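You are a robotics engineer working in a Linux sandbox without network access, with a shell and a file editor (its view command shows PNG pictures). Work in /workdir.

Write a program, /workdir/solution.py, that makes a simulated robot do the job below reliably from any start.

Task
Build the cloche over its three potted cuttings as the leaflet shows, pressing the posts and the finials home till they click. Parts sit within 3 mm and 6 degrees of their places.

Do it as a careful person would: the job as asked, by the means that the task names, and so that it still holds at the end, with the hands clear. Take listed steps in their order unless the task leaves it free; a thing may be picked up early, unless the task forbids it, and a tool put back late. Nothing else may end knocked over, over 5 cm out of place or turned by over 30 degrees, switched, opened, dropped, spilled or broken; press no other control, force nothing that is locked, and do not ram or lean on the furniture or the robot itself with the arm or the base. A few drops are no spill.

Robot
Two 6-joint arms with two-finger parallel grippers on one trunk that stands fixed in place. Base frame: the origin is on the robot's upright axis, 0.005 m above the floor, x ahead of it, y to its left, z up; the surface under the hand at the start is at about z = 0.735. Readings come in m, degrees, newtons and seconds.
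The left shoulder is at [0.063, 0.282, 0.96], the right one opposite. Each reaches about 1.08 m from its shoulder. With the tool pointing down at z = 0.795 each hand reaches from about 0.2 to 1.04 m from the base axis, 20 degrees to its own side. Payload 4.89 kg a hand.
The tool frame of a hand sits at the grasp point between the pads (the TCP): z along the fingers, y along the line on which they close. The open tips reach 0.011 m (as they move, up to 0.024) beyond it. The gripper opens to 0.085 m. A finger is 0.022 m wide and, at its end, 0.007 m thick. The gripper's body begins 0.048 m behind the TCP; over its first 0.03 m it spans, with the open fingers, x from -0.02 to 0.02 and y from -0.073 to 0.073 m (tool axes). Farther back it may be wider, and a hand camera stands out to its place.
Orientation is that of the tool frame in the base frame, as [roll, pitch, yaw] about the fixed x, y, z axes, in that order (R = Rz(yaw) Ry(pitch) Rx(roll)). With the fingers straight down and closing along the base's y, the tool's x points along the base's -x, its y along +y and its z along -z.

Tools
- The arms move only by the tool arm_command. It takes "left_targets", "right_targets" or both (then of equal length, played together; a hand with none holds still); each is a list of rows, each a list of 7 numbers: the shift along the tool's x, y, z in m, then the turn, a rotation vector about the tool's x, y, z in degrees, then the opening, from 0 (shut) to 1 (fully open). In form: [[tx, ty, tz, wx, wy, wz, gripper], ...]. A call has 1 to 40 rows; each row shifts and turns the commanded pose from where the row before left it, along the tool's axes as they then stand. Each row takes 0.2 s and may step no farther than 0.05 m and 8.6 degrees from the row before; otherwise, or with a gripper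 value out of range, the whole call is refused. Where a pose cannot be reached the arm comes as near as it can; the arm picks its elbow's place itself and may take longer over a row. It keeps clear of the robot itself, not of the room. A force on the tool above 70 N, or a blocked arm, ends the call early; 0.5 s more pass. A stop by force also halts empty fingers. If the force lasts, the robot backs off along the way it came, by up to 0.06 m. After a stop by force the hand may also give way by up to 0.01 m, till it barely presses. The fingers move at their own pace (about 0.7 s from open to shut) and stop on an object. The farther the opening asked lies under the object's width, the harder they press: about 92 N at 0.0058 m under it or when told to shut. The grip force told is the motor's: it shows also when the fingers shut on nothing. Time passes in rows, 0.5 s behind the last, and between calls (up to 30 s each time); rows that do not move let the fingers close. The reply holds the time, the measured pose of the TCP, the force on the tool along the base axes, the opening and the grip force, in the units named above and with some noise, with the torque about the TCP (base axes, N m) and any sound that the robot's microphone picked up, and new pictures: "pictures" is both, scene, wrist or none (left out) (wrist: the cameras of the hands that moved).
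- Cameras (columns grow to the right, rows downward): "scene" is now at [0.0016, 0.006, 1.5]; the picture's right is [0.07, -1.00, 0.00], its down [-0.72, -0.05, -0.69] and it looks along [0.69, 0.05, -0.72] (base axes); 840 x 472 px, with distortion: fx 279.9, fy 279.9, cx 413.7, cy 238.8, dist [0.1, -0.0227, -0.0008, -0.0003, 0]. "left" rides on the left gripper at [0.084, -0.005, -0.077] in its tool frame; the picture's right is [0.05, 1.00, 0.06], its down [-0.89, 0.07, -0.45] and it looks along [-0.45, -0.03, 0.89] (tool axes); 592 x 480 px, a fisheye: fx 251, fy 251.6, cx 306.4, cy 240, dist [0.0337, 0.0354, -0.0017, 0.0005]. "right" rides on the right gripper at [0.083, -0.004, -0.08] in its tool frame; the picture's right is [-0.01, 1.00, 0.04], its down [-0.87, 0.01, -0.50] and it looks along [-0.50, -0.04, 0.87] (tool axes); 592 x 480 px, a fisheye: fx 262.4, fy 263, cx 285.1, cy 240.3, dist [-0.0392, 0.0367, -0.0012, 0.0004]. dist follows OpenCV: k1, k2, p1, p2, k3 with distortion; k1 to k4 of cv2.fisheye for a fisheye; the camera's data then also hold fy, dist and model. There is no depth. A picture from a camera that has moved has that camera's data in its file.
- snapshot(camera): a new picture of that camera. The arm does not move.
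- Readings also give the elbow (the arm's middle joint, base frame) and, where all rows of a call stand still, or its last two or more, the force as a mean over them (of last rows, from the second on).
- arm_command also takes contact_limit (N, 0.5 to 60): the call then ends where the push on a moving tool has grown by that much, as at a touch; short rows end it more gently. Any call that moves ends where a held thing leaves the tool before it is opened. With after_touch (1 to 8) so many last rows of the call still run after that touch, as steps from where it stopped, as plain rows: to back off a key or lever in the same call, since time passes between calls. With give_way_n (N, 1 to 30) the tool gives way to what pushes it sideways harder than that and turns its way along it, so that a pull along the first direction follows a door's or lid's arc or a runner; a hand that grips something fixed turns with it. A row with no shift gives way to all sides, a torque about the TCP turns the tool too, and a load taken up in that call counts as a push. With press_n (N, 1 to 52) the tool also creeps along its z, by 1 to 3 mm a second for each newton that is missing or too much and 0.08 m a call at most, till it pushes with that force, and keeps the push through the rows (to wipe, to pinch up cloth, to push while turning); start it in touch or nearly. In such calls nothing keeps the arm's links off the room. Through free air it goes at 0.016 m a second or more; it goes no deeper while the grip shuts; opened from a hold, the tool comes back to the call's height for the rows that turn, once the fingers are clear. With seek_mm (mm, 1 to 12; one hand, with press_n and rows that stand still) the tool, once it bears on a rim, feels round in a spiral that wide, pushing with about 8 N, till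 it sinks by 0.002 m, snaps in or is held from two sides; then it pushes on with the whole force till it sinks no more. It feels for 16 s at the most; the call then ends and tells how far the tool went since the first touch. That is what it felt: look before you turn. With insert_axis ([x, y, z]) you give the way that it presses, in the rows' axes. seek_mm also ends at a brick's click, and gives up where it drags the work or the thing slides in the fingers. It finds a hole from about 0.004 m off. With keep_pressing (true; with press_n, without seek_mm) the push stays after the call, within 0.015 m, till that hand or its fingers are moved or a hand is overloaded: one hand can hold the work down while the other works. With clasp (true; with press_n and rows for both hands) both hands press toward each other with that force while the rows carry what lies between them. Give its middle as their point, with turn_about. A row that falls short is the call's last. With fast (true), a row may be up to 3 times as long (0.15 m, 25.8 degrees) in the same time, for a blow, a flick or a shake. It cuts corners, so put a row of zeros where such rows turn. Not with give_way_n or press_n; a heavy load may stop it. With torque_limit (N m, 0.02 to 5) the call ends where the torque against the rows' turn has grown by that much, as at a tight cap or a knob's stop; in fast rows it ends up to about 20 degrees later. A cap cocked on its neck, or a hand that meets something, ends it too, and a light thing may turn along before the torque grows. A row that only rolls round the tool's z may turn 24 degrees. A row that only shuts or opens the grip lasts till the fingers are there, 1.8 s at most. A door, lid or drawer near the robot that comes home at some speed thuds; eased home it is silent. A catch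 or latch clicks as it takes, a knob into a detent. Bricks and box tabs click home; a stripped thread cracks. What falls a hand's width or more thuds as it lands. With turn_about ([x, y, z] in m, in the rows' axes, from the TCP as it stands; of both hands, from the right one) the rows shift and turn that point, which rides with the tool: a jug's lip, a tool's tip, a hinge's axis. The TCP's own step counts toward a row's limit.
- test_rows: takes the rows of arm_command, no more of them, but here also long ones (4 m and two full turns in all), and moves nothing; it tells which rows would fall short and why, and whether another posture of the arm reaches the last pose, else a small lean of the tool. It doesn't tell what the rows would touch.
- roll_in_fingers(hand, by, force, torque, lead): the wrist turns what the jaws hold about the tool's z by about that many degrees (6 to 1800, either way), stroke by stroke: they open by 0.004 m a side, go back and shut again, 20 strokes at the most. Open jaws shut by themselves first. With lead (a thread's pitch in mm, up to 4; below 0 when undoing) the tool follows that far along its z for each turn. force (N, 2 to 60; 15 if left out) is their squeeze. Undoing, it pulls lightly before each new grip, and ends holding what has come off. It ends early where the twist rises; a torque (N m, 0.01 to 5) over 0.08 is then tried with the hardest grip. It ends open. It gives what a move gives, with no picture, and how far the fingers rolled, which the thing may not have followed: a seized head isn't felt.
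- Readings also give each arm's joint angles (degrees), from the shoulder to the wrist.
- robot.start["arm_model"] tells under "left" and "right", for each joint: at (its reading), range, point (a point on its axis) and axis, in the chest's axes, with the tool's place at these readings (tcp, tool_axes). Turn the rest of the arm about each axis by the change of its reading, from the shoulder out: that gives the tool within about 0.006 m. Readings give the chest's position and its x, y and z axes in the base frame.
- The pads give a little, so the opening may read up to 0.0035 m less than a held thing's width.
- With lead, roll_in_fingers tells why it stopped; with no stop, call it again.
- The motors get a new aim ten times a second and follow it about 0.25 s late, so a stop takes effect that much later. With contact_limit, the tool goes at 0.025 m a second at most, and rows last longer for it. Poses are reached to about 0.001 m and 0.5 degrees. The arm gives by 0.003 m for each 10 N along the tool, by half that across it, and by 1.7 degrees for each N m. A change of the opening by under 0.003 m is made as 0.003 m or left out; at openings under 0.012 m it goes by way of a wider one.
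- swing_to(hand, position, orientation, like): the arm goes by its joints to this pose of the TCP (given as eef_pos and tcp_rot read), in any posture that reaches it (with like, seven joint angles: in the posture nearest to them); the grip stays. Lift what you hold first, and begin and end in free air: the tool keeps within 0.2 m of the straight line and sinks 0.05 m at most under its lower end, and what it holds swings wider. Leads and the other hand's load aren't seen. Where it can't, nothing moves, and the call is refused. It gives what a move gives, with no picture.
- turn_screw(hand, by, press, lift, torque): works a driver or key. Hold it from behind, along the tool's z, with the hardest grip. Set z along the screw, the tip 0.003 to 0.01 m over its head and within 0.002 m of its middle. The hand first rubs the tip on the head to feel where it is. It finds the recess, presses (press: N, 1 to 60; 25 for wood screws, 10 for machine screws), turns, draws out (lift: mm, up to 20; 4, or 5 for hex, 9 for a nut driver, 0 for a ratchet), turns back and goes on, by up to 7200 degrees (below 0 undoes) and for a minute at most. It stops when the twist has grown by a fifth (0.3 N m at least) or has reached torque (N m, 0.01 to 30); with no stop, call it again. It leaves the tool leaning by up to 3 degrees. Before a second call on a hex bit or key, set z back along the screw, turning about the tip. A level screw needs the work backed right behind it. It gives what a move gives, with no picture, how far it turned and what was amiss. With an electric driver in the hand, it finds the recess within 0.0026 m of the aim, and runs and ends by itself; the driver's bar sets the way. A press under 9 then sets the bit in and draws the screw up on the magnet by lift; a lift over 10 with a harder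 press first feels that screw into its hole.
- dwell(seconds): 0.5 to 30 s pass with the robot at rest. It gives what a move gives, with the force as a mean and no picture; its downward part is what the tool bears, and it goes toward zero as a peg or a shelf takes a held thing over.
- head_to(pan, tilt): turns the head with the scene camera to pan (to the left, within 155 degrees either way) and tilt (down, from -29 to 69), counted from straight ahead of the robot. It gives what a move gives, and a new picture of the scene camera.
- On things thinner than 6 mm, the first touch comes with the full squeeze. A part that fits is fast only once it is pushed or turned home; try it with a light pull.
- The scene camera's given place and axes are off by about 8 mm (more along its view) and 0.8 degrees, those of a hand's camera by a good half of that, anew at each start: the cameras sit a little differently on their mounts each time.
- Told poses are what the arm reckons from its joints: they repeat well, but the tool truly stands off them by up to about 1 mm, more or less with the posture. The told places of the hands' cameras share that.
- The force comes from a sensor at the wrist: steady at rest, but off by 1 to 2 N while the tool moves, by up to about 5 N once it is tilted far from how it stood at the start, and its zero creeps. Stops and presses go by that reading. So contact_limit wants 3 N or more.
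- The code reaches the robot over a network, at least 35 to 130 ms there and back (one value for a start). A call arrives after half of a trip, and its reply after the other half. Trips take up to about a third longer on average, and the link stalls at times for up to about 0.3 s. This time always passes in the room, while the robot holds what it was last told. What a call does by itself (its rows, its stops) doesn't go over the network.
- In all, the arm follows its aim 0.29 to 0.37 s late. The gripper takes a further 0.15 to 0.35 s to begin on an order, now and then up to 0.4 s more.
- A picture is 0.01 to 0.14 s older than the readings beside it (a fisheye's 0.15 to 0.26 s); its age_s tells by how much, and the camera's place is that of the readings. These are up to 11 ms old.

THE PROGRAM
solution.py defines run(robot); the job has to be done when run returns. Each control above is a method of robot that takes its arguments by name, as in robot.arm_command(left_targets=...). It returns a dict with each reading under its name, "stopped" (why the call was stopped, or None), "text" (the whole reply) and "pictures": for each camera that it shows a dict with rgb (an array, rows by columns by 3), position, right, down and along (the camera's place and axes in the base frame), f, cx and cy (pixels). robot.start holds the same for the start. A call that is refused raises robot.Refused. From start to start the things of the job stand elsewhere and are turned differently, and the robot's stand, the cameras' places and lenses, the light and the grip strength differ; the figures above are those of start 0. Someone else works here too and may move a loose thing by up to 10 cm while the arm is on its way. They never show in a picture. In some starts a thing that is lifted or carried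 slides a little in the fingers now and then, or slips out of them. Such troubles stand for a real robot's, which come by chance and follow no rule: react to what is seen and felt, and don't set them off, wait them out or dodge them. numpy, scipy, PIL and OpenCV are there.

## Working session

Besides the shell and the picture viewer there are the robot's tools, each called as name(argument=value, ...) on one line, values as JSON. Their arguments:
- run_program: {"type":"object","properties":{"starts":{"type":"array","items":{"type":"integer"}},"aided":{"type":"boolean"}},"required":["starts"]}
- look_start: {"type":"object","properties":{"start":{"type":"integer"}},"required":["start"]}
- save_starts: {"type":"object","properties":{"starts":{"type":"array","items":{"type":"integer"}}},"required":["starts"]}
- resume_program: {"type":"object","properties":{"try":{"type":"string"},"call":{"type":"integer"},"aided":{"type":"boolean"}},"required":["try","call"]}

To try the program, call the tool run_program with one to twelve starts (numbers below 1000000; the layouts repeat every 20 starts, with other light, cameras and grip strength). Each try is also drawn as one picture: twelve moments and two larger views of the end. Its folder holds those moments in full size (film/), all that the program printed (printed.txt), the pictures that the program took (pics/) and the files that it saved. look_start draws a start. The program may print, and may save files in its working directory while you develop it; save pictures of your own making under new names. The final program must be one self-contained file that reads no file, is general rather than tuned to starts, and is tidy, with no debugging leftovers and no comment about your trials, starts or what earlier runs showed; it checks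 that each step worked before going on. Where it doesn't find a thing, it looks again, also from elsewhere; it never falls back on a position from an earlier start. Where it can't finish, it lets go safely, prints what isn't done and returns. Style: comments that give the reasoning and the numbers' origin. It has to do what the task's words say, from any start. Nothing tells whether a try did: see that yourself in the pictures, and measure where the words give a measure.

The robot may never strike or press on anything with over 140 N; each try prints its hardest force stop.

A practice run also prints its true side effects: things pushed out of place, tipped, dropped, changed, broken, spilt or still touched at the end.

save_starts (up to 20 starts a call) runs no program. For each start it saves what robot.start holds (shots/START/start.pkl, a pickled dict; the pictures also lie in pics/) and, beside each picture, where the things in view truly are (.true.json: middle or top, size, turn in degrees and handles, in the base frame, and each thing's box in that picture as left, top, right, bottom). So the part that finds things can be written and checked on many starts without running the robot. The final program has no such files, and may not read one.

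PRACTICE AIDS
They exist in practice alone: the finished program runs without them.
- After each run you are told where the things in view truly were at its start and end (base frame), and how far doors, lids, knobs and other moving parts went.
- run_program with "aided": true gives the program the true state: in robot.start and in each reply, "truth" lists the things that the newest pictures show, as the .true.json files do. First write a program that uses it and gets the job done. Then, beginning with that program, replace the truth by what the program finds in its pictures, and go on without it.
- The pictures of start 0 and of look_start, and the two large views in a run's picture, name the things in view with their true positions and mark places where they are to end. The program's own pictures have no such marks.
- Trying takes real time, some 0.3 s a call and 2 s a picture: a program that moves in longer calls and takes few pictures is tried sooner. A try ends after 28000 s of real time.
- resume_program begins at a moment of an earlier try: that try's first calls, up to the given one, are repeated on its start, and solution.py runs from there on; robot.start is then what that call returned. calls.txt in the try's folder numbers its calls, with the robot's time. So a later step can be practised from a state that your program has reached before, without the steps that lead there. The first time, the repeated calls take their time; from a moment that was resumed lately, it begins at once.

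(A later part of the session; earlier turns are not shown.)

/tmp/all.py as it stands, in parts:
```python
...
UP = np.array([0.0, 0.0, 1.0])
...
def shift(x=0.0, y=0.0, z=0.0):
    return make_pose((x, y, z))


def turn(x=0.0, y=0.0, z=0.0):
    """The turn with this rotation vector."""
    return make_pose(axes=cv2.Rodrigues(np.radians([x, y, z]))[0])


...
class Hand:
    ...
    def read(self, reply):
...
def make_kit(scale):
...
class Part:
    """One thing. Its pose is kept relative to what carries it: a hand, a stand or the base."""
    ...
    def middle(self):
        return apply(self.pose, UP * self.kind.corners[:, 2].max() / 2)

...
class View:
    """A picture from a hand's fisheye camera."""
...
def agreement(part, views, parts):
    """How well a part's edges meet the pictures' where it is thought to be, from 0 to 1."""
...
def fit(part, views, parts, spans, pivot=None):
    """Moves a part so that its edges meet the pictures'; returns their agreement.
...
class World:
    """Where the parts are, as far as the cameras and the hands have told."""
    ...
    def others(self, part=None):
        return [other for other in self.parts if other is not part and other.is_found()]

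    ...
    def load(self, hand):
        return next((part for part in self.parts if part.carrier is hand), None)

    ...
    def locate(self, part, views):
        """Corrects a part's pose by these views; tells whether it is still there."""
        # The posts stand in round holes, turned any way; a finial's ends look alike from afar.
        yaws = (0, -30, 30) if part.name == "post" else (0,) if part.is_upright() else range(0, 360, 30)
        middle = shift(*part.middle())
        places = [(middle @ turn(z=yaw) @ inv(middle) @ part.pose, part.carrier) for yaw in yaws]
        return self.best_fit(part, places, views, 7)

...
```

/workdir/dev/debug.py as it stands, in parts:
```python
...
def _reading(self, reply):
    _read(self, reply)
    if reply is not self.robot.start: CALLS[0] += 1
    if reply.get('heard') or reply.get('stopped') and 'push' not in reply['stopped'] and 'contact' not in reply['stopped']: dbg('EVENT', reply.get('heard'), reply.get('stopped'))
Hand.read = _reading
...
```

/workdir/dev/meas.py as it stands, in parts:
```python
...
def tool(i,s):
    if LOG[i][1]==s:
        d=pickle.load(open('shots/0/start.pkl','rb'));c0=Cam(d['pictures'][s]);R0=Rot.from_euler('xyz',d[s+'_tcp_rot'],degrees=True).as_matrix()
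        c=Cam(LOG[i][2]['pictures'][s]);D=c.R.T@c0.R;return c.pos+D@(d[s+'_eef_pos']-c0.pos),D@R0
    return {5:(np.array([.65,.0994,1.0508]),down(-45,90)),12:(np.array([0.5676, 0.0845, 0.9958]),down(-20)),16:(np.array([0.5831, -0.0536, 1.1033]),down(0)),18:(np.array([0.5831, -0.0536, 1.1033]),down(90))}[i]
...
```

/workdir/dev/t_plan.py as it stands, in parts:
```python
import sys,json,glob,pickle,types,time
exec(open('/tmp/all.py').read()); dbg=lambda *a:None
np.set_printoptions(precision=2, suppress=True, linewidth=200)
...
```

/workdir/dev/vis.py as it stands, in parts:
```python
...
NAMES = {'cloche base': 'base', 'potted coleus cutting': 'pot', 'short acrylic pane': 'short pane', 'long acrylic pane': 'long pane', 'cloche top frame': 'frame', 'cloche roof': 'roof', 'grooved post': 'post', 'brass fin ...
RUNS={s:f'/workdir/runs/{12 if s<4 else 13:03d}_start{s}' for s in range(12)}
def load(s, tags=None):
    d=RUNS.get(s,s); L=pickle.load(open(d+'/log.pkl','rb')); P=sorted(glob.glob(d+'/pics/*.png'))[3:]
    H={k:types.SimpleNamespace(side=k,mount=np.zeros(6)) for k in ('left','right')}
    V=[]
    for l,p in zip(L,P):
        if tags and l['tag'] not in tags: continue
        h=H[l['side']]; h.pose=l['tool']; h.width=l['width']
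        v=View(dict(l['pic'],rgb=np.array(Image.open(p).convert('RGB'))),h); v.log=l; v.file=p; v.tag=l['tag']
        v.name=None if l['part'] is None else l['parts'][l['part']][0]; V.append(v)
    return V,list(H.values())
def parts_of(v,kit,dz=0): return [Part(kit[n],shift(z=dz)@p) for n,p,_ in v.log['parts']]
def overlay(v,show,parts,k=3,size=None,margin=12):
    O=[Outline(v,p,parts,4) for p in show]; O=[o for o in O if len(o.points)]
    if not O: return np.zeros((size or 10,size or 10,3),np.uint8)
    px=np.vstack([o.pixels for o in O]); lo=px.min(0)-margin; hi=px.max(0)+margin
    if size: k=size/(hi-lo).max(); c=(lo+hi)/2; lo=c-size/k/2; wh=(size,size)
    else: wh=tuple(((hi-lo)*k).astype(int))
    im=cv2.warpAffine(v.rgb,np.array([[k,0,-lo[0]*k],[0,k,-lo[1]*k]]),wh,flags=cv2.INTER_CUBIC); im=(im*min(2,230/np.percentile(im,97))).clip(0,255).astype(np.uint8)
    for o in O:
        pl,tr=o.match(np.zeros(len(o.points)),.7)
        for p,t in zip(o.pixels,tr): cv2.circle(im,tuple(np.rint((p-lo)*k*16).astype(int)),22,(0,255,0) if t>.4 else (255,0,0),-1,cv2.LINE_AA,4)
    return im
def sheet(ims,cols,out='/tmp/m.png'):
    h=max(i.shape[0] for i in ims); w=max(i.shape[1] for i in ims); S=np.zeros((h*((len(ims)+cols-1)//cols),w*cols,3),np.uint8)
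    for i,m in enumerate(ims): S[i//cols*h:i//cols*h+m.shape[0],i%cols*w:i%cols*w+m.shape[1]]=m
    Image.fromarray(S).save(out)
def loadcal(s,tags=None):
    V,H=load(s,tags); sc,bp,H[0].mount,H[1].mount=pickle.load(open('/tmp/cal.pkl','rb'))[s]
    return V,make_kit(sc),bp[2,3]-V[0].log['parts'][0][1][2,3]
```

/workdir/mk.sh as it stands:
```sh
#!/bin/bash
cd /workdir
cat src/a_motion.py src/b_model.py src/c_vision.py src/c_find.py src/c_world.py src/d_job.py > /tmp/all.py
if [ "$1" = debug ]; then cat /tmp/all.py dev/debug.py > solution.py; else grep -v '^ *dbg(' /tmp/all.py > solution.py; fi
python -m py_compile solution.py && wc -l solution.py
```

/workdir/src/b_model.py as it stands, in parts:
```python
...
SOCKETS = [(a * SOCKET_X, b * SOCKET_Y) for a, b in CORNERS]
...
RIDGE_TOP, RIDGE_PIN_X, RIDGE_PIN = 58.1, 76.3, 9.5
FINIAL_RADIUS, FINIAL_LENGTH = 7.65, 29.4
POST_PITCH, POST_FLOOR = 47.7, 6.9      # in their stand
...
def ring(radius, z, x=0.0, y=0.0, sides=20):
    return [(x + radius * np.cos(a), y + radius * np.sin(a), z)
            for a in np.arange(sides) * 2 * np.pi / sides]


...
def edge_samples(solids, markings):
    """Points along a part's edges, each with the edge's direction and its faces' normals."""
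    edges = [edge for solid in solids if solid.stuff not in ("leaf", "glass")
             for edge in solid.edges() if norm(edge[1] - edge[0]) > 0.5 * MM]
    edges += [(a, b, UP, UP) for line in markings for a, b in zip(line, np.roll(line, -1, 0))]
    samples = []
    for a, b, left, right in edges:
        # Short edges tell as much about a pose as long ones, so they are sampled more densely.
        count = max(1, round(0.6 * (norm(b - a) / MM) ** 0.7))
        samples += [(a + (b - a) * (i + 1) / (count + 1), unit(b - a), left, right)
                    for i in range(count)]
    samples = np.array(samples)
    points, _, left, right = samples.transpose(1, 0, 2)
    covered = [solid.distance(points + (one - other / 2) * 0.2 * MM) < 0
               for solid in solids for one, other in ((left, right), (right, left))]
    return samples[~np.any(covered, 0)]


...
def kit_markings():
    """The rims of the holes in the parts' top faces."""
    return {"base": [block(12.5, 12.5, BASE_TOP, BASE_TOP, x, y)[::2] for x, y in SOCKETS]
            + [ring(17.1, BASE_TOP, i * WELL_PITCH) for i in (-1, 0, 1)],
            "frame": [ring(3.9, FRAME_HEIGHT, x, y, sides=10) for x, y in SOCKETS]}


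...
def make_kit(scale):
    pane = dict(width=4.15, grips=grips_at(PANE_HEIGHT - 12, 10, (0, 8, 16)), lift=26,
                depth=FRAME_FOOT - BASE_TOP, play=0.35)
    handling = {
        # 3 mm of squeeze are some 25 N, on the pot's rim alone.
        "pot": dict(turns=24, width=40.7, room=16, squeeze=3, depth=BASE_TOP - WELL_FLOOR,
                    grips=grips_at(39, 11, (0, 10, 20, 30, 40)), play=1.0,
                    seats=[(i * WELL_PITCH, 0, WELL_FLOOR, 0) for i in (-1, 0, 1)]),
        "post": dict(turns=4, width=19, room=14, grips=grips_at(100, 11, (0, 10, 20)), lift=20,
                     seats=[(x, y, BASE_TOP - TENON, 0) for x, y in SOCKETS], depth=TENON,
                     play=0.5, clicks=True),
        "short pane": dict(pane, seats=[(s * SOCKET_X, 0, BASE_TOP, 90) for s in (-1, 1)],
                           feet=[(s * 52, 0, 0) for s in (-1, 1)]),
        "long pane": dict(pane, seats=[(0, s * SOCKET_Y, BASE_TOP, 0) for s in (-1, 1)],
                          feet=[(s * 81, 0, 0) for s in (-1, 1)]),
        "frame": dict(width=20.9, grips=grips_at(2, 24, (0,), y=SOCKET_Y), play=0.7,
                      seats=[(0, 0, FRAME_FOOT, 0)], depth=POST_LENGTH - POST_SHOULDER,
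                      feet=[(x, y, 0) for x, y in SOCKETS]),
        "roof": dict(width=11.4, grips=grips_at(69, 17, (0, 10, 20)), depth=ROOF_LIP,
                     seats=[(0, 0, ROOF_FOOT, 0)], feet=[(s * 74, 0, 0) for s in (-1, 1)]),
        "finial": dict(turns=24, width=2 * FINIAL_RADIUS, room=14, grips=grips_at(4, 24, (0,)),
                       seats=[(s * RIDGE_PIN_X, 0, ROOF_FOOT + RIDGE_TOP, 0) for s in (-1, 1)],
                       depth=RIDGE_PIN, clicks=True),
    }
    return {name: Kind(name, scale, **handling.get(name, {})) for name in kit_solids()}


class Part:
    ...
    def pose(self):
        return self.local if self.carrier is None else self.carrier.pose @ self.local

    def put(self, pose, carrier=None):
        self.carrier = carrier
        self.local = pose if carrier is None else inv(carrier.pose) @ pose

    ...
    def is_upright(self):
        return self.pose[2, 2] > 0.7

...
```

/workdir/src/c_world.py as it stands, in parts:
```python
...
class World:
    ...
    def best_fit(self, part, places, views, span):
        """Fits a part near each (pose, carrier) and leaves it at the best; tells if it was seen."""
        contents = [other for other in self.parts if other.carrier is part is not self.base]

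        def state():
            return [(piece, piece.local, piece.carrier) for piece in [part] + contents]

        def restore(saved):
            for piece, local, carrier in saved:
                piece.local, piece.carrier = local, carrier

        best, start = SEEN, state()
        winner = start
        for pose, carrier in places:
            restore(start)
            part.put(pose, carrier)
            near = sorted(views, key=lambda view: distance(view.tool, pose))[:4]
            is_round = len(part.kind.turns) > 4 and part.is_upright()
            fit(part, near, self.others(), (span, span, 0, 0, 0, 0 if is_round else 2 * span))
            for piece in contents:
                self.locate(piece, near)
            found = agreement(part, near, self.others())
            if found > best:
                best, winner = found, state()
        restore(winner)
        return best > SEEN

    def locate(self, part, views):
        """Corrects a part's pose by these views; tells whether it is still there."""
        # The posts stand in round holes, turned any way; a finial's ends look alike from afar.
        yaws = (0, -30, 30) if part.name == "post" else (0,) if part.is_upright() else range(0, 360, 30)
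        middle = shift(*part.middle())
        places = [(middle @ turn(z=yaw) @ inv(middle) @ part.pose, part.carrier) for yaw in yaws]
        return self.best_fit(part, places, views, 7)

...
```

```bash
cd /workdir; sed -i "s/'push' not in reply\['stopped'\] and 'contact' not in reply\['stopped'\]/'as much as was asked' not in reply['stopped']/" dev/debug.py; cd runs; for s in 1 9; do echo == $s; grep -v -E "stock|as was asked" 014_start$s/dbg.txt | grep -B5 -A4 SETBACK | cut -c1-140; done; grep -E "STAND|OFFSET|SLIDE|BIG|wiggle|MISS|measure" 014_start{1,9,19}/dbg.txt | cut -c1-150; grep -A12 STAND 014_start19/dbg.txt | grep -v EVENT | cut -c1-140 | head -50
cat > ../dev/rl.py <<'E'
import pickle, glob, time, types, sys
from PIL import Image
exec(open('/tmp/all.py').read()); dbg=lambda *a:None
np.set_printoptions(precision=2, suppress=True, linewidth=200)
_s=open('/workdir/dev/vis.py').read(); exec(_s[_s.index('NAMES ='):_s.index('RUNS=')]+_s[_s.index('def overlay'):_s.index('def loadcal')])
class Run:
    def __init__(s,d):
        s.d=d if '/' in d else '/workdir/runs/'+d; s.L=pickle.load(open(s.d+'/log.pkl','rb')); s.P=sorted(glob.glob(s.d+'/pics/*.png'),key=lambda f:int(f.split('/')[-1].split('_')[0]))[3:]; s.kits={}
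    def index(s,call): return next(i for i,l in enumerate(s.L) if l['call']>=call)
    def get(s,i,state=None):
        l=s.L[i]; m=s.L[i if state is None else state]
        H=[type('H',(),dict(side=k,mount=x,pose=l['tool'],width=l['width']))() for k,x in zip(('left','right'),m['mounts'])]
        w=World.__new__(World); w.hands=H; w.table=m['table']; w.scale=m['scale']
        if w.scale not in s.kits: s.kits[w.scale]=make_kit(w.scale)
        w.kit=s.kits[w.scale]; w.parts=[Part(w.kit[n],p) for n,p,c in m['parts']]; w.base=w.parts[0]
        for p,(_,_,c) in zip(w.parts,m['parts']): p.carrier=None if c is None else H[c=='right'] if isinstance(c,str) else w.parts[c]
        v=View(dict(l['pic'],rgb=np.array(Image.open(s.P[i]).convert('RGB'))),H[l['side']=='right']); v.truth=l['truth']; v.tag=l['tag']; v.call=l['call']
        return w,v
def nearest(w,v,name=None): return min((p for p in w.parts if p.kind.seats and name in(None,p.name)),key=lambda p:norm((p.middle()-v.tool[:3,3])[:2]))
E
cd ../dev; python - <<'E'
from rl import *
ims=[]
for d in ('014_start0','014_start1','014_start9','014_start19'):
    r=Run(d)
    for i,l in enumerate(r.L):
        if l['tag']=='pick':
            w,v=r.get(i); p=nearest(w,v)
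            if p.name=='finial':
                w.locate(p,[v]); im=overlay(v,[p],w.others(),size=240,margin=25); cv2.putText(im,'%s %d %.2f'%(d[9:],v.call,agreement(p,[v],w.others())),(3,15),0,.5,(0,0,255)); ims.append(im)
sheet(ims,6)
E
```

```text
== 1
 332 SET frame True 0.81 err [ 0.5 -0.4  0.4] yaw -0.6 tilt 0
 336 locate base True 0.69 moved [-0.  -0.6] err [0.6 0.1 0.6] yaw -0.6 tilt 0
 338 locate roof True 0.71 moved [-0.8  0.8] err [ 1.  -0.1  0.6] yaw -0.7 tilt 0
 342 grip roof right 11.2 54.0 [-0.1  0.6 -0. ] [ 0.1 -0.   0.2] posture 0.67 0 -0 lean 0
 344 EVENT None stopped in row 4 (right hand): the held thing left the tool; the commanded pose is now the measured one
 344 SETBACK the right arm was stopped: stopped in row 4 (right hand): the held thing left the tool; the commanded pose is now the measured 
 370 locate base True 0.72 moved [ 0.3 -0.5] err [0.6 0.1 0.6] yaw -0.6 tilt 0
 372 locate roof True 0.71 moved [-1.4  0.9] err [ 0.7 -0.1  0.6] yaw -0.7 tilt 0
 376 grip roof right 11.2 54.0 [-0.3  0.3 -0. ] [-0.  -0.   0.1] posture 0.68 -0 -7 lean 0
 379 held roof 0.62 [0. 0. 0.] err [0.4 0.1 0.5] yaw -0.5 tilt 0
== 9
 352 finial cost 10.94
 354 locate finial True 0.77 moved [-0.7  0.3] err [ 0.5 -0.3  0.4] yaw 0.7 tilt 90
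 358 grip finial right 15.1 52.0 [-0.  -0.4 -0. ] [-0.1  0.  -0.1] posture 0.67 24 -15 lean 60
 365 touch finial 0.43
 370 locate finial False 0.03 moved [0. 0.] err [60.  45.   0.1] yaw -3.0 tilt 0 BIG
 370 SETBACK the finial is not where it was
 392 locate finial True 0.71 moved [-0.8  0.7] err [ 0.7 -0.4  0.1] yaw -33.0 tilt 0
 396 grip finial right 14.8 52.1 [-0.   0.1 -0. ] [0. 0. 0.] posture 0.58 -0 20 lean 0
 399 held finial 0.72 [0. 0. 0.] err [-0.2 -0.  -0.3] yaw -32.3 tilt 0
 399 locate base True 0.65 moved [-0.2 -0.5] err [ 0.2 -1.4  0.1] yaw 0.6 tilt 0
014_start1/dbg.txt:  43 measure True 97.61 729.44 [ 2.3 -2.2  5.2 -0.3  0.8  0.2] [-0.8  1.2 -5.4 -0.1  0.  -0.2]
014_start1/dbg.txt:  53 SLIDE pot 0.64 [ 0.1 -0.4  2.3] err [ 0.   0.7 -2.1] yaw 3.6 tilt 0
014_start1/dbg.txt:  73 held pot 0.48 [ 0. -0.  0.] err [-2.3  0.9  3.4] yaw 28.6 tilt 1 BIG
014_start1/dbg.txt: 204 SLIDE post 0.76 [-0.5 -0.1  0.3] err [-1.1  0.1  0.5] yaw 0.2 tilt 0
014_start1/dbg.txt: 344 EVENT None stopped in row 4 (right hand): the held thing left the tool; the commanded pose is now the measured one
014_start1/dbg.txt: 344 SETBACK the right arm was stopped: stopped in row 4 (right hand): the held thing left the tool; the commanded pose is now the 
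014_start1/dbg.txt: 415 SLIDE finial 0.7 [-0.2  0.6 -2.1] err [ 0.8 -0.9  0.2] yaw 11.2 tilt 0
014_start1/dbg.txt: 458 SLIDE finial 0.83 [-0.   0.1  1. ] err [ 0.1 -0.3 -0.3] yaw 2.3 tilt 1
014_start9/dbg.txt:  43 measure True 99.28 745.91 [ 1.4  1.6  5.3 -0.3 -0.3 -0.4] [-0.2  0.6  0.6 -0.3  0.6 -0.4]
014_start9/dbg.txt: 126 OFFSET [-110.    0.] [  0.   0. -24.]
014_start9/dbg.txt: 191 SLIDE post 0.7 [1.2 0.4 0.3] err [-0.5 -0.6 -0.5] yaw -0.1 tilt 0
014_start9/dbg.txt: 370 locate finial False 0.03 moved [0. 0.] err [60.  45.   0.1] yaw -3.0 tilt 0 BIG
014_start19/dbg.txt:  43 measure True 99.29 734.41 [-0.6  0.8  0.7  0.4  0.2 -0.3] [ 1.8  1.9 -8.5  0.  -0.1  0.3]
014_start19/dbg.txt:  91 SLIDE pot 0.62 [-0.3 -0.2  1.7] err [ 1.8 -0.4 -1.4] yaw -29.7 tilt 0
014_start19/dbg.txt: 111 SLIDE post 0.64 [ 0.4 -0.  -5. ] err [ 1.3  0.2 -1.2] yaw 0.6 tilt 0
014_start19/dbg.txt: 123 OFFSET [-70.   0.] [0. 0. 0.]
014_start19/dbg.txt: 137 SLIDE post 0.72 [-0.3  0.  -2.5] err [ 0.3 -0.3  0.4] yaw 0.0 tilt 0
014_start19/dbg.txt: 165 SLIDE post 0.73 [-0.  -0.2 -2.4] err [-0.7  0.8  0.2] yaw -0.2 tilt 1
014_start19/dbg.txt: 175   wiggle 0.8 10.71 [-2.4  1.4  0.2] 0.0
014_start19/dbg.txt: 221 STAND 39.85 [-36.9  -7.5] [-0.3  0.2  0.1]
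014_start19/dbg.txt: 267 SLIDE long pane 0.76 [-1.   0.1 -2.2] err [ 1.2 -0.6  3.1] yaw 0.3 tilt 0 BIG
014_start19/dbg.txt: 344 SLIDE roof 0.67 [ 0.2 -0.  -5.6] err [ 0.8 -0.5  0.5] yaw -0.3 tilt 0
014_start19/dbg.txt: 423 SLIDE finial 0.79 [ 0.4 -0.   0.5] err [ 0.8 -0.5 -0.1] yaw 0.1 tilt 0
 221 STAND 39.85 [-36.9  -7.5] [-0.3  0.2  0.1]
 224 held short pane 0.74 [0. 0. 0.] err [0.1 0.5 0.4] yaw 0.7 tilt 0
 224 locate base True 0.64 moved [-0.2  0.2] err [-0.3 -0.6  0.6] yaw -0.1 tilt 0
 231 touch short pane 0.52
 234 locate base True 0.66 moved [-0.4 -0.7] err [0.1 0.1 0.6] yaw 0.3 tilt 0
 234 SET short pane True 0.46 err [0.3 1.1 1.1] yaw 0.3 tilt 0
 236 locate short pane True 0.83 moved [1.6 0.1] err [-0.5 -0.7  0.8] yaw 0.3 tilt 0
 240 grip short pane right 3.6 63.6 [ 0.2 -0.2 -0. ] [-0.5 -0.  -0.4] posture 0.73 16 82 lean 16
 243 held short pane 0.55 [-0.  0.  0.] err [0.1 0.4 0.8] yaw 0.6 tilt 0
 243 locate base True 0.65 moved [0.  1.5] err [ 0.1 -1.5  0.6] yaw 0.3 tilt 0
 255 touch short pane 0.28
```

View /tmp/m.png

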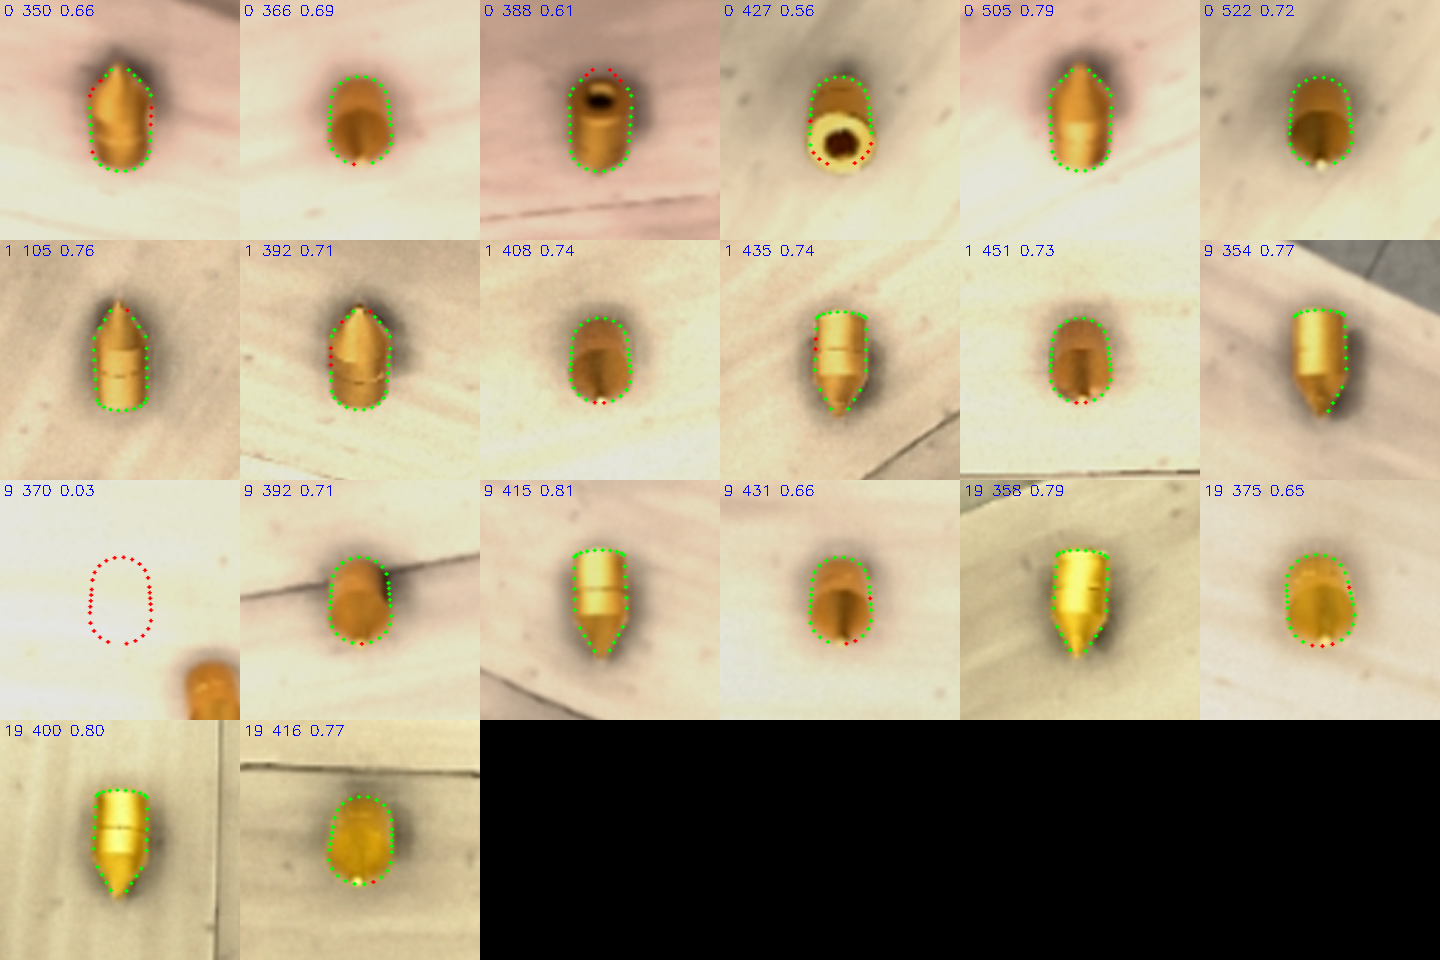

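```bash
cd /workdir && python - <<'E'
s=open('src/b_model.py').read()
s=s.replace("""    edges += [(a, b, UP, UP) for line in markings for a, b in zip(line, np.roll(line, -1, 0))]""","""    edges += [(a, b, *[UP if a[2] else -UP] * 2)
              for line in markings for a, b in zip(line, np.roll(line, -1, 0))]""")
s=s.replace("""for x, y in SOCKETS]}
""","""for x, y in SOCKETS],
            "finial": [ring(3.6, 0, sides=14)]}
""").replace("The rims of the holes in the parts' top faces.","The rims of the holes in the parts' tops and feet.").replace("7.65, 29.4","7.65, 29.7")
open('src/b_model.py','w').write(s)
s=open('src/c_world.py').read()
s=s.replace("return self.best_fit(part, places, views, 7)","return self.best_fit(part, places, views, 7 if part.is_upright() else 14)")
s=s.replace("0 if is_round else 2 * span","0 if is_round else 16")
open('src/c_world.py','w').write(s)
E
./mk.sh debug; cd dev; export OMP_NUM_THREADS=1; cat > t_dir.py <<'E'
from rl import *
import collections
A=collections.defaultdict(list)
for d in sys.argv[1:]:
    r=Run(d)
    for i,l in enumerate(r.L):
        if l['tag']=='pick':
            w,v=r.get(i); p=nearest(w,v)
            if p.name=='finial' and not p.is_upright():
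                P=p.pose; m=shift(*p.middle()); R=[]
                for yaw in range(0,360,30): p.put(m@turn(z=yaw)@inv(m)@P); R.append((fit(p,[v],w.others(),(14,14,0,0,0,16)),p.pose[:3,2]))
                q,z=max(R,key=lambda r:r[0]); print(d,v.call,'%.2f %.2f'%(q,max(a for a,b in R if b@z<.9)),'flip' if z@P[:3,2]<0 else '')
        if l['tag']=='install':
            w,v=r.get(i); w0,v0=r.get(i-1); k=next(k for k,p in enumerate(w0.parts) if p.carrier in w0.hands); p=w.parts[k]; w.locate(w.base,[v]); L=p.local
            q=fit(p,[v],w.others(),(2.5,2.5,2.5,0,0,0)); p.local=shift(z=.012)@L; q1=fit(p,[v],w.others(),(2.5,2.5,2.5,0,0,0))
            g=Part(p.kind,L,w0.base); w0.locate(w0.base,[v0]); A[p.name].append((q,q1,fit(g,[v0],w0.others()+[g],(2.5,2.5,2.5,0,0,0))))
for n,a in A.items(): print(n,*np.percentile(a,[0,50,100],axis=0).T)
E
python t_dir.py 014_start0 014_start1 >/tmp/f0.txt & python t_dir.py 014_start9 014_start19; wait; cat /tmp/f0.txt
```

```text
1591 solution.py
014_start9 354 0.76 0.43 
014_start9 415 0.80 0.46 
014_start19 358 0.77 0.47 
014_start19 400 0.79 0.39 
pot [0.5  0.57 0.6 ] [0.44 0.46 0.52] [0.15 0.23 0.26]
post [0.65 0.8  0.82] [0.35 0.41 0.45] [0.3  0.36 0.59]
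short pane [0.64 0.83 0.87] [0.63 0.66 0.66] [0.25 0.27 0.29]
long pane [0.84 0.86 0.91] [0.67 0.74 0.75] [0.21 0.52 0.6 ]
frame [0.77 0.77 0.78] [0.41 0.43 0.45] [0.32 0.32 0.33]
roof [0.67 0.68 0.7 ] [0.41 0.41 0.41] [0. 0. 0.]
finial [0.57 0.65 0.71] [0.32 0.33 0.56] [0.23 0.25 0.27]
014_start0 350 0.64 0.37 
014_start0 388 0.66 0.59 flip
014_start0 505 0.78 0.38 
014_start1 105 0.75 0.47 
014_start1 392 0.71 0.40 
014_start1 435 0.75 0.51 
pot [0.48 0.55 0.62] [0.38 0.46 0.67] [0.12 0.23 0.28]
post [0.71 0.81 0.87] [0.37 0.43 0.51] [0.3  0.34 0.51]
short pane [0.65 0.79 0.85] [0.57 0.67 0.7 ] [0.32 0.37 0.45]
long pane [0.81 0.84 0.88] [0.58 0.66 0.73] [0.43 0.54 0.73]
frame [0.7  0.75 0.81] [0.38 0.41 0.43] [0.25 0.29 0.33]
roof [0.53 0.64 0.75] [0.34 0.4  0.45] [0. 0. 0.]
finial [0.56 0.59 0.66] [0.38 0.43 0.49] [0.3  0.3  0.34]
```

```bash
cd /workdir && ls && cat mk.sh && wc -l src/* dev/* && cat src/a_motion.py src/b_model.py
```

```text
__pycache__
dev
mk.sh
pics
runs
shots
solution.py
src
start0
sum.py
#!/bin/bash
cd /workdir
cat src/a_motion.py src/b_model.py src/c_vision.py src/c_find.py src/c_world.py src/d_job.py > /tmp/all.py
if [ "$1" = debug ]; then cat /tmp/all.py dev/debug.py > solution.py; else grep -v '^ *dbg(' /tmp/all.py > solution.py; fi
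python -m py_compile solution.py && wc -l solution.py
    263 src/a_motion.py
    236 src/b_model.py
    138 src/c_find.py
    240 src/c_vision.py
    157 src/c_world.py
    503 src/d_job.py
     12 dev/ba.py
     49 dev/ba2.py
     54 dev/debug.py
     68 dev/dims.py
     26 dev/e1.py
     18 dev/e2.py
     52 dev/e3.py
     28 dev/e4.py
     30 dev/e5.py
     66 dev/lib0.py
      5 dev/m2.py
     37 dev/meas.py
     12 dev/mont.py
     30 dev/reach.py
     19 dev/rl.py
      8 dev/showlog.py
      0 dev/src_old
     10 dev/t_cal.py
     17 dev/t_col.py
     17 dev/t_dir.py
     14 dev/t_fin.py
     20 dev/t_fin2.py
     36 dev/t_fit.py
     15 dev/t_map.py
     13 dev/t_ov.py
     19 dev/t_pin.py
     39 dev/t_plan.py
     17 dev/t_prof.py
      6 dev/t_show.py
     18 dev/t_stock.py
     15 dev/t_top.py
     89 dev/truthworld.py
     35 dev/vis.py
   2431 totalwc: dev/src_old: Is a directory
```

```bash
cd /workdir && cat src/c_vision.py src/c_find.py
```

```text
# ---------------------------------------------------------------------------
# Seeing: the parts' edges are fitted to those in the hands' pictures
# ---------------------------------------------------------------------------

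PROFILE_STEP = 0.5      # pixels between the samples across an edge
FAINT_EDGE = 0.06       # a step in colour of this share of the brightness counts half


def nudge(amounts):
    """The small move by these three shifts in mm and three turns in degrees."""
    return shift(*np.multiply(amounts[:3], MM)) @ turn(*amounts[3:])


def gripper_solids(opening):
    """What the camera sees of its own gripper, in the tool's frame and a little too large."""
    half, tip = opening / 2 / MM, tip_reach(opening) / MM
    shapes = [block(78, 100, -130, -56)]
    for s in (-1, 1):
        shapes += [block(24, 9, tip - 40, tip + 1, y=s * (half + 4.7)),
                   block(17, 11, tip - 50, tip - 4, y=s * (half + 13)),
                   block(42, 32, tip - 52, tip - 36, y=s * (half + 17))
                   + block(42, 70, -75, -50, y=s * 42)]
    return [Solid("gripper", np.array(shape) * MM) for shape in shapes]


class View:
    """A picture from a hand's fisheye camera."""

    def __init__(self, picture, hand):
        self.hand, self.tool, self.gripper = hand, hand.pose, gripper_solids(hand.width)
        axes = np.column_stack([picture["right"], picture["down"], picture["along"]])
        self.told = make_pose(picture["position"], Rotation.from_matrix(axes).as_matrix())
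        self.focal = np.array([picture["f"], picture["fy"]])
        self.centre = np.array([picture["cx"], picture["cy"]])
        self.distortion = np.r_[1, picture["dist"]][::-1]
        self.rgb = np.asarray(picture["rgb"], np.float32)

    @property
    def pose(self):
        return self.told @ nudge(self.hand.mount)

    def project(self, points):
        seen = apply(inv(self.pose), points)
        aside = norm(seen[..., :2], axis=-1, keepdims=True) + 1e-12
        angle = np.arctan2(aside, seen[..., 2:])
        spread = angle * np.polyval(self.distortion, angle ** 2)
        return self.centre + self.focal * seen[..., :2] / aside * spread

    def shows(self, points, parts=()):
        """Which of these points are in the lens's circle, behind neither the gripper nor a part."""
        pixels = self.project(points)
        size = np.array(self.rgb.shape[1::-1])
        shown = np.all((pixels > 3) & (pixels < size - 4), 1)
        shown &= norm(pixels - size / 2, axis=1) < 0.47 * size[0]
        for pose, solids in [(self.tool, self.gripper)] + [(p.pose, p.kind.solids) for p in parts]:
            eye, local = apply(inv(pose), self.pose[:3, 3]), apply(inv(pose), points)
            for solid in solids:
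                if solid.stuff != "acrylic":
                    shown[shown] = ~solid.hides(eye, local[shown])
        return shown


def sample(image, pixels):
    return cv2.remap(image, pixels.astype(np.float32), None, cv2.INTER_LINEAR,
                     borderMode=cv2.BORDER_REPLICATE)


class Outline:
    """The edges that a part should show in a view, and what the picture has across each."""

    def __init__(self, view, part, parts, reach):
        self.view = view
        points, along, left, right = part.kind.edges.transpose(1, 0, 2)
        gaze = unit(points - apply(inv(part.pose), view.pose[:3, 3]))
        facing = (left * gaze).sum(1) < 0, (right * gaze).sum(1) < 0
        bend = (left * right).sum(1)
        # The facets of a round side meet at a flat angle; they show only against the background.
        rounded = (bend > 0.7) & (bend < 0.9999)
        keep = np.where(rounded, facing[0] ^ facing[1], facing[0] | facing[1])
        keep &= abs((along * gaze).sum(1)) < 0.985
        keep[keep] = view.shows(apply(part.pose, (points + (left + right) * 0.15 * MM)[keep]), parts)
        self.points = apply(part.pose, points[keep])
        self.pixels = view.project(self.points)
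        tangents = unit(view.project(apply(part.pose, (points + along * MM)[keep])) - self.pixels)
        self.normals = tangents[:, ::-1] * [1, -1]
        self.offsets = np.arange(-reach, reach + PROFILE_STEP / 2, PROFILE_STEP)
        self.steps = np.zeros((len(self.points), len(self.offsets)))
        if keep.any():
            across = self.pixels[:, None] + self.offsets[:, None] * self.normals[:, None]
            colours = np.mean([sample(view.rgb, across + t * tangents[:, None])
                               for t in (-1.5, -0.5, 0.5, 1.5)], 0)
            slope = ndimage.gaussian_filter1d(colours, 1.1, 1, order=1, mode="nearest") / PROFILE_STEP
            # A change of hue tells a part from its shadow, so it counts double.
            slope = 2 * slope - slope.mean(2, keepdims=True)
            self.steps = norm(slope, axis=2) / (colours.mean((1, 2))[:, None] + 20)

    def peaks(self):
        """The strength (0 to 1) of the picture's edges along each profile, and their places."""
        before, here, after = (np.roll(self.steps, k, 1) for k in (1, 0, -1))
        is_peak = (here > before) & (here >= after)
        is_peak[:, [0, 1, -2, -1]] = False
        between = (after - before) / np.where(is_peak, 4 * here - 2 * before - 2 * after, np.inf)
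        return (is_peak * here ** 2 / (here ** 2 + FAINT_EDGE ** 2),
                self.offsets + between * PROFILE_STEP)

    def match(self, expected, within):
        """The picture's edge nearest to each expected place, and how far it can be trusted."""
        strengths, places = self.peaks()
        trust = strengths * np.exp(-0.5 * ((places.T - expected).T / within) ** 2)
        best = np.arange(len(trust)), trust.argmax(1)
        return places[best], trust[best]

    def moved(self, move):
        """By how many pixels each edge moves across itself when the part is moved so."""
        return ((self.view.project(apply(move, self.points)) - self.pixels) * self.normals).sum(1)


def shares(slopes):
    """Weights that give a few edges across a part as much say as the many along it."""
    ways = unit(slopes)
    spread = ways.T @ ways / max(len(ways), 1) + 0.04 * np.eye(ways.shape[1])
    leverage = ((ways @ inv(spread)) * ways).sum(1)
    return leverage / (leverage.sum() + 1e-9)


def search(strengths, slopes):
    """The move within -1..1 on each axis that lays the most edges on strong ones.

    slopes tells how many pixels each edge moves for each axis. Random moves are tried
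    on blurred profiles, then ever closer round the best ones on ever sharper profiles.
    """
    random = np.random.default_rng(0)
    rows, weights = np.arange(len(slopes)), shares(slopes)
    best, spread = np.zeros((1, slopes.shape[1])), 1.0
    sweep = np.sqrt((slopes ** 2).sum(1) @ weights)
    for keep in (60, 30, 10, 1):
        blur = max(0.6, sweep * spread / 14) / PROFILE_STEP
        bell = -0.5 * (np.arange(-int(3 * blur), int(3 * blur) + 1) / blur) ** 2
        field = np.exp(ndimage.grey_dilation(np.log(strengths + 1e-6), structure=bell[None]))
        tries = best[random.integers(len(best), size=2500)]
        tries = np.vstack([best, (tries + random.uniform(-spread, spread, tries.shape)).clip(-1, 1)])
        columns = np.rint(tries @ slopes.T / PROFILE_STEP + field.shape[1] // 2).astype(int)
        scores = field[rows, columns.clip(0, field.shape[1] - 1)] @ weights - 0.02 * (tries ** 2).sum(1)
        best, spread = tries[np.argsort(-scores)[:keep]], spread / 3
    return best[0]


def landmarks(part, parts):
    """What a part is known by: itself and its load, or the frame or roof that covers them."""
    load = [other for other in parts if other.carrier is part]
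    covers = [other for name in COVERS for other in load if other.name == name]
    return covers[:1] or [part] + load


def outlines_of(part, views, parts, reach):
    return [Outline(view, piece, parts, reach) for view in views for piece in landmarks(part, parts)]


def agreement(part, views, parts):
    """How well a part's edges meet the pictures' where it is thought to be, from 0 to 1."""
    outlines = outlines_of(part, views, parts, 4)
    trust = np.concatenate([o.match(0, 0.7)[1] for o in outlines])
    slopes = np.vstack([np.column_stack([o.moved(shift(*step)) for step in MM * np.eye(3)])
                        for o in outlines])
    return trust @ shares(slopes) * len(trust) / (len(trust) + 3)


def fit(part, views, parts, spans, pivot=None):
    """Moves a part so that its edges meet the pictures'; returns their agreement.

    spans: how far it may be off, as for nudge, in the frame of the pivot (by default the
    level frame at the part's middle). parts: all that may hide it, itself included.
    """
    pivot = shift(*part.middle()) if pivot is None else pivot
    axes = np.diag(spans)[np.flatnonzero(spans)]
    amounts = np.zeros(len(axes))

    def move(step):
        return pivot @ nudge((amounts + step) @ axes) @ inv(pivot @ nudge(amounts @ axes))

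    for reach, share in ((50, 1.0), (14, 0.25), (4, 0), (4, 0)):
        outlines = outlines_of(part, views, parts, reach)
        slopes = np.vstack([np.column_stack([o.moved(move(step)) / 0.01
                                             for step in 0.01 * np.eye(len(axes))])
                            for o in outlines])
        if len(slopes) < 8:
            return 0.0
        step = np.zeros(len(axes))
        if share:
            every = len(slopes) // 700 + 1
            strengths = np.vstack([o.peaks()[0] for o in outlines])
            step = share * search(strengths[::every], share * slopes[::every])
        else:
            for within in (1.0, 0.7, 0.7):
                places, trust = np.hstack([o.match(o.moved(move(step)), within) for o in outlines])
                # Neighbouring samples err alike, so together they count as a dozen
                # measurements of 0.3 pixels each, against the spans as two sigmas.
                weighted = slopes.T * trust * 12 / 0.3 ** 2 / len(trust)
                step = np.linalg.solve(weighted @ slopes + 4 * np.eye(len(axes)),
                                       weighted @ places - 4 * amounts)
        part.put(move(step) @ part.pose, part.carrier)
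        amounts = amounts + step
    return agreement(part, views, parts)


def calibrate(base, views, hands):
    """Finds the cameras' mounts and the base's pose together; returns the base's true scale.

    The views look at the base from all round, so that an error of a mount moves it
    another way in each of them, while an error of its own pose moves it the same way.
    """
    start, matches = base.pose, []
    for view in views:
        fit(base, [view], [base], (14, 14, 16, 0, 0, 4))
        outline = Outline(view, base, [base], 4)
        matches.append((outline, inv(base.pose), *outline.match(0, 1.5)))
        base.put(start)

    def set_up(x):
        for hand, mount in zip(hands, x[5:].reshape(-1, 6)):
            hand.mount = mount
        base.put(start @ nudge([*x[:3], 0, 0, x[3]]))
        return base.pose @ np.diag([*[1 + x[4] / 100] * 3, 1])

    def misses(x):
        scaled = set_up(x)
        # The mounts are off by some 4 mm and half a degree.
        return np.concatenate([(outline.moved(scaled @ back) - places) * np.sqrt(trust)
                               for outline, back, places, trust in matches]
                              + [x[5:] / np.tile([4, 4, 4, 0.5, 0.5, 0.5], len(hands))])

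    x = np.zeros(5 + 6 * len(hands))
    for within in (1.5, 0.8, 0.6, 0.6):
        x = least_squares(misses, x, loss="soft_l1", f_scale=0.4).x
        scaled, back = set_up(x), inv(base.pose)
        matches = [(outline, back, *outline.match(outline.moved(scaled @ back), within))
                   for outline in outlines_of(base, views, [base], 10)]
    return 1 + x[4] / 100


# ---------------------------------------------------------------------------
# Finding the parts on the table, roughly
# ---------------------------------------------------------------------------

CELL = 2.5 * MM
PLAN_X, PLAN_Y = np.arange(0.25, 1.15, CELL), np.arange(-0.75, 0.75, CELL)


def plan_points(height, every=1):
    x, y = np.meshgrid(PLAN_X[::every], PLAN_Y[::every])
    return np.dstack([x, y, np.full_like(x, height)])


def ramp(value, low, high):
    return np.clip((value - low) / (high - low), 0, 1)


def signs(view, table):
    """For each kind of surface, how much each pixel looks like it, from 0 to 1.

    Colours are taken as logarithms against the table's, which cancels the light's and the
    camera's cast. So measured, red over green is -0.25 for the paint and the panes' edges,
    0.15 for brass and 0.6 for clay and leaves; blue over green is -0.65 for brass.
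    """
    logs = np.log(cv2.GaussianBlur(view.rgb, (0, 0), 0.7) + 4)
    middle = plan_points(table, 8)[15:-15, 12:-14].reshape(-1, 3)
    middle = middle[view.shows(middle)]
    if len(middle):
        logs -= np.median(sample(logs, view.project(middle)[None])[0], 0)
    red, light, blue = logs[..., 0] - logs[..., 1], logs[..., 1], logs[..., 2] - logs[..., 1]
    disc = cv2.getStructuringElement(cv2.MORPH_ELLIPSE, (9, 9))
    # Upright edges all run towards the pixel that lies straight below the camera.
    rows, columns = np.indices(light.shape)
    outward = unit(np.dstack([columns, rows]) - view.project(view.pose[:3, 3] - UP))
    across, down = cv2.Scharr(light, -1, 1, 0) / 32, cv2.Scharr(light, -1, 0, 1) / 32
    upright = (abs(across * outward[..., 1] - down * outward[..., 0])
               - 2 * abs(across * outward[..., 0] + down * outward[..., 1])).astype(np.float32)
    return {
        "paint": ramp(red, -0.08, -0.2),
        "leaf": ramp(red, 0.25, 0.45) * ramp(blue, -0.7, -0.4),
        "brass": ramp(blue, -0.25, -0.5) * ramp(red, -0.08, 0) * ramp(red, 0.5, 0.35),
        "acrylic": ramp(cv2.morphologyEx(red, cv2.MORPH_BLACKHAT, disc), 0.02, 0.1)
        * ramp(light, -0.4, -0.2),
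        # A post mirrors what is round it; only its grooves are always dark.
        "groove": ramp(cv2.dilate(upright, None), 0.02, 0.1) * ramp(abs(red - 0.05), 0.25, 0.15),
    }


class Plan:
    """The table as seen from straight above, put together from several views."""

    def __init__(self, views, table, scale):
        self.views, self.table, self.size = views, table, scale * MM
        self.signs = [signs(view, table) for view in views]

    def layer(self, surface, height):
        """The signs of a surface at a height in mm: the views agree only on what is that high."""
        points = plan_points(self.table + height * self.size, 4)
        cells = np.dstack(np.meshgrid(np.arange(len(PLAN_X)), np.arange(len(PLAN_Y)))) / 4
        total, weights = 0.0, 0.02
        for view, found in zip(self.views, self.signs):
            away = norm(points - view.pose[:3, 3], axis=2)
            weight = view.shows(points.reshape(-1, 3)).reshape(away.shape) / (1 + (away / 0.35) ** 6)
            weight = sample(weight.astype(np.float32), cells)
            pixels = sample(view.project(points).astype(np.float32), cells)
            total, weights = total + weight * sample(found[surface], pixels), weights + weight
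        return total / weights

    def stencil(self, shapes, yaw):
        """A filter that adds up the means over some (weight, outline in mm) shapes."""
        half = int(max(abs(np.array(shape)[:, :2]).sum(1).max() for _, shape in shapes)
                   * self.size / CELL) + 1
        stencil = np.zeros((2 * half + 1,) * 2, np.float32)
        for weight, shape in shapes:
            corners = apply(turn(z=yaw), shape)[:, :2] * self.size / CELL + half
            fine = np.zeros((4 * len(stencil),) * 2, np.float32)
            cv2.fillConvexPoly(fine, cv2.convexHull(np.rint(4 * corners + 1.5).astype(np.int32)), 1)
            stencil += weight * 16 / fine.sum() * cv2.resize(fine, stencil.shape,
                                                             interpolation=cv2.INTER_AREA)
        return stencil

    def matches(self, layers, yaws=(0,), count=4, apart=0.03):
        """The poses on the table that suit some (layer, shapes) pairs best."""
        scores, angles = np.full(layers[0][0].shape, -np.inf), np.zeros(layers[0][0].shape)
        for yaw in yaws:
            score = sum(cv2.filter2D(layer, -1, self.stencil(shapes, yaw)) for layer, shapes in layers)
            angles[score > scores], scores = yaw, np.maximum(score, scores)
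        points, found, least = plan_points(self.table), [], max(0.03, scores.max() / 4)
        while len(found) < count and scores.max() > least:
            cell = np.unravel_index(scores.argmax(), scores.shape)
            found.append(shift(*points[cell]) @ turn(z=angles[cell]))
            scores[norm(points - points[cell], axis=2) < apart] = -np.inf
        return found

    def candidates(self, part, pieces):
        """The likeliest poses of a part on the table, by these landmarks of it."""
        def patch(length, width, x=0.0, y=0.0):
            return block(length, width, 0, 0, x, y)

        def contrast(length, width, margin, weight=1.0, place=(0, 0)):
            """The mean over a rectangle less the mean over a margin round it."""
            inner, outer = length * width, (length + 2 * margin) * (width + 2 * margin)
            weight *= outer / (outer - inner)
            return [(weight, patch(length, width, *place)),
                    (-weight, patch(length + 2 * margin, width + 2 * margin, *place))]

        name, yaws = pieces[0].name, range(0, 180, 4)
        foot = (pieces[0].pose[2, 3] - part.pose[2, 3]) / self.size
        slots = [(piece.name, piece.local[:2, 3] / self.size) for piece in pieces[1:]]
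        if name == "base":
            shapes = contrast(BASE_LENGTH, BASE_WIDTH, 20)
            return self.matches([(self.layer("paint", BASE_TOP), shapes)], yaws, apart=0.1)
        if name == "frame":
            shapes = contrast(151, 94, 21, -0.8) + contrast(192, 135, 20, 0.4)
            return self.matches([(self.layer("paint", foot + FRAME_HEIGHT), shapes)], yaws, apart=0.1)
        if name == "roof":
            return self.matches([(self.layer("paint", foot + RIDGE_TOP), contrast(178, 17, 25)),
                                 (self.layer("paint", foot + 12), contrast(178, 122, 25, 0.5))],
                                yaws, count=10, apart=0.05)
        if name == "pot":
            return self.matches([(self.layer("leaf", z), contrast(32, 32, 8, 0.5)) for z in (40, 60)],
                                count=8, apart=0.035)
        if name == "finial":
            places = self.matches([(self.layer("brass", 9), contrast(22, 12, 10))],
                                  range(0, 180, 15), count=8, apart=0.02)
            return [place @ way for place in places for way in (LYING, turn(z=180) @ LYING, shift())]
        if name == "post stand" and slots:
            layer = np.sort([self.layer("groove", z) for z in (40, 60, 80, 100)], 0)[:2].mean(0)
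            shapes = [s for _, place in slots for s in contrast(16, 16, 16, 1 / len(slots), place)]
            return self.matches([(layer, shapes)], range(0, 360, 4), count=3)
        if name == "pane stand" and slots:
            layer = self.layer("acrylic", PANE_FLOOR + PANE_HEIGHT)
            shapes = [s for pane, place in slots
                      for s in contrast(PANE_LENGTHS[pane], 4, 12, 1 / len(slots), place)]
            return self.matches([(layer, shapes)], range(0, 360, 3), count=3)
        return []
```

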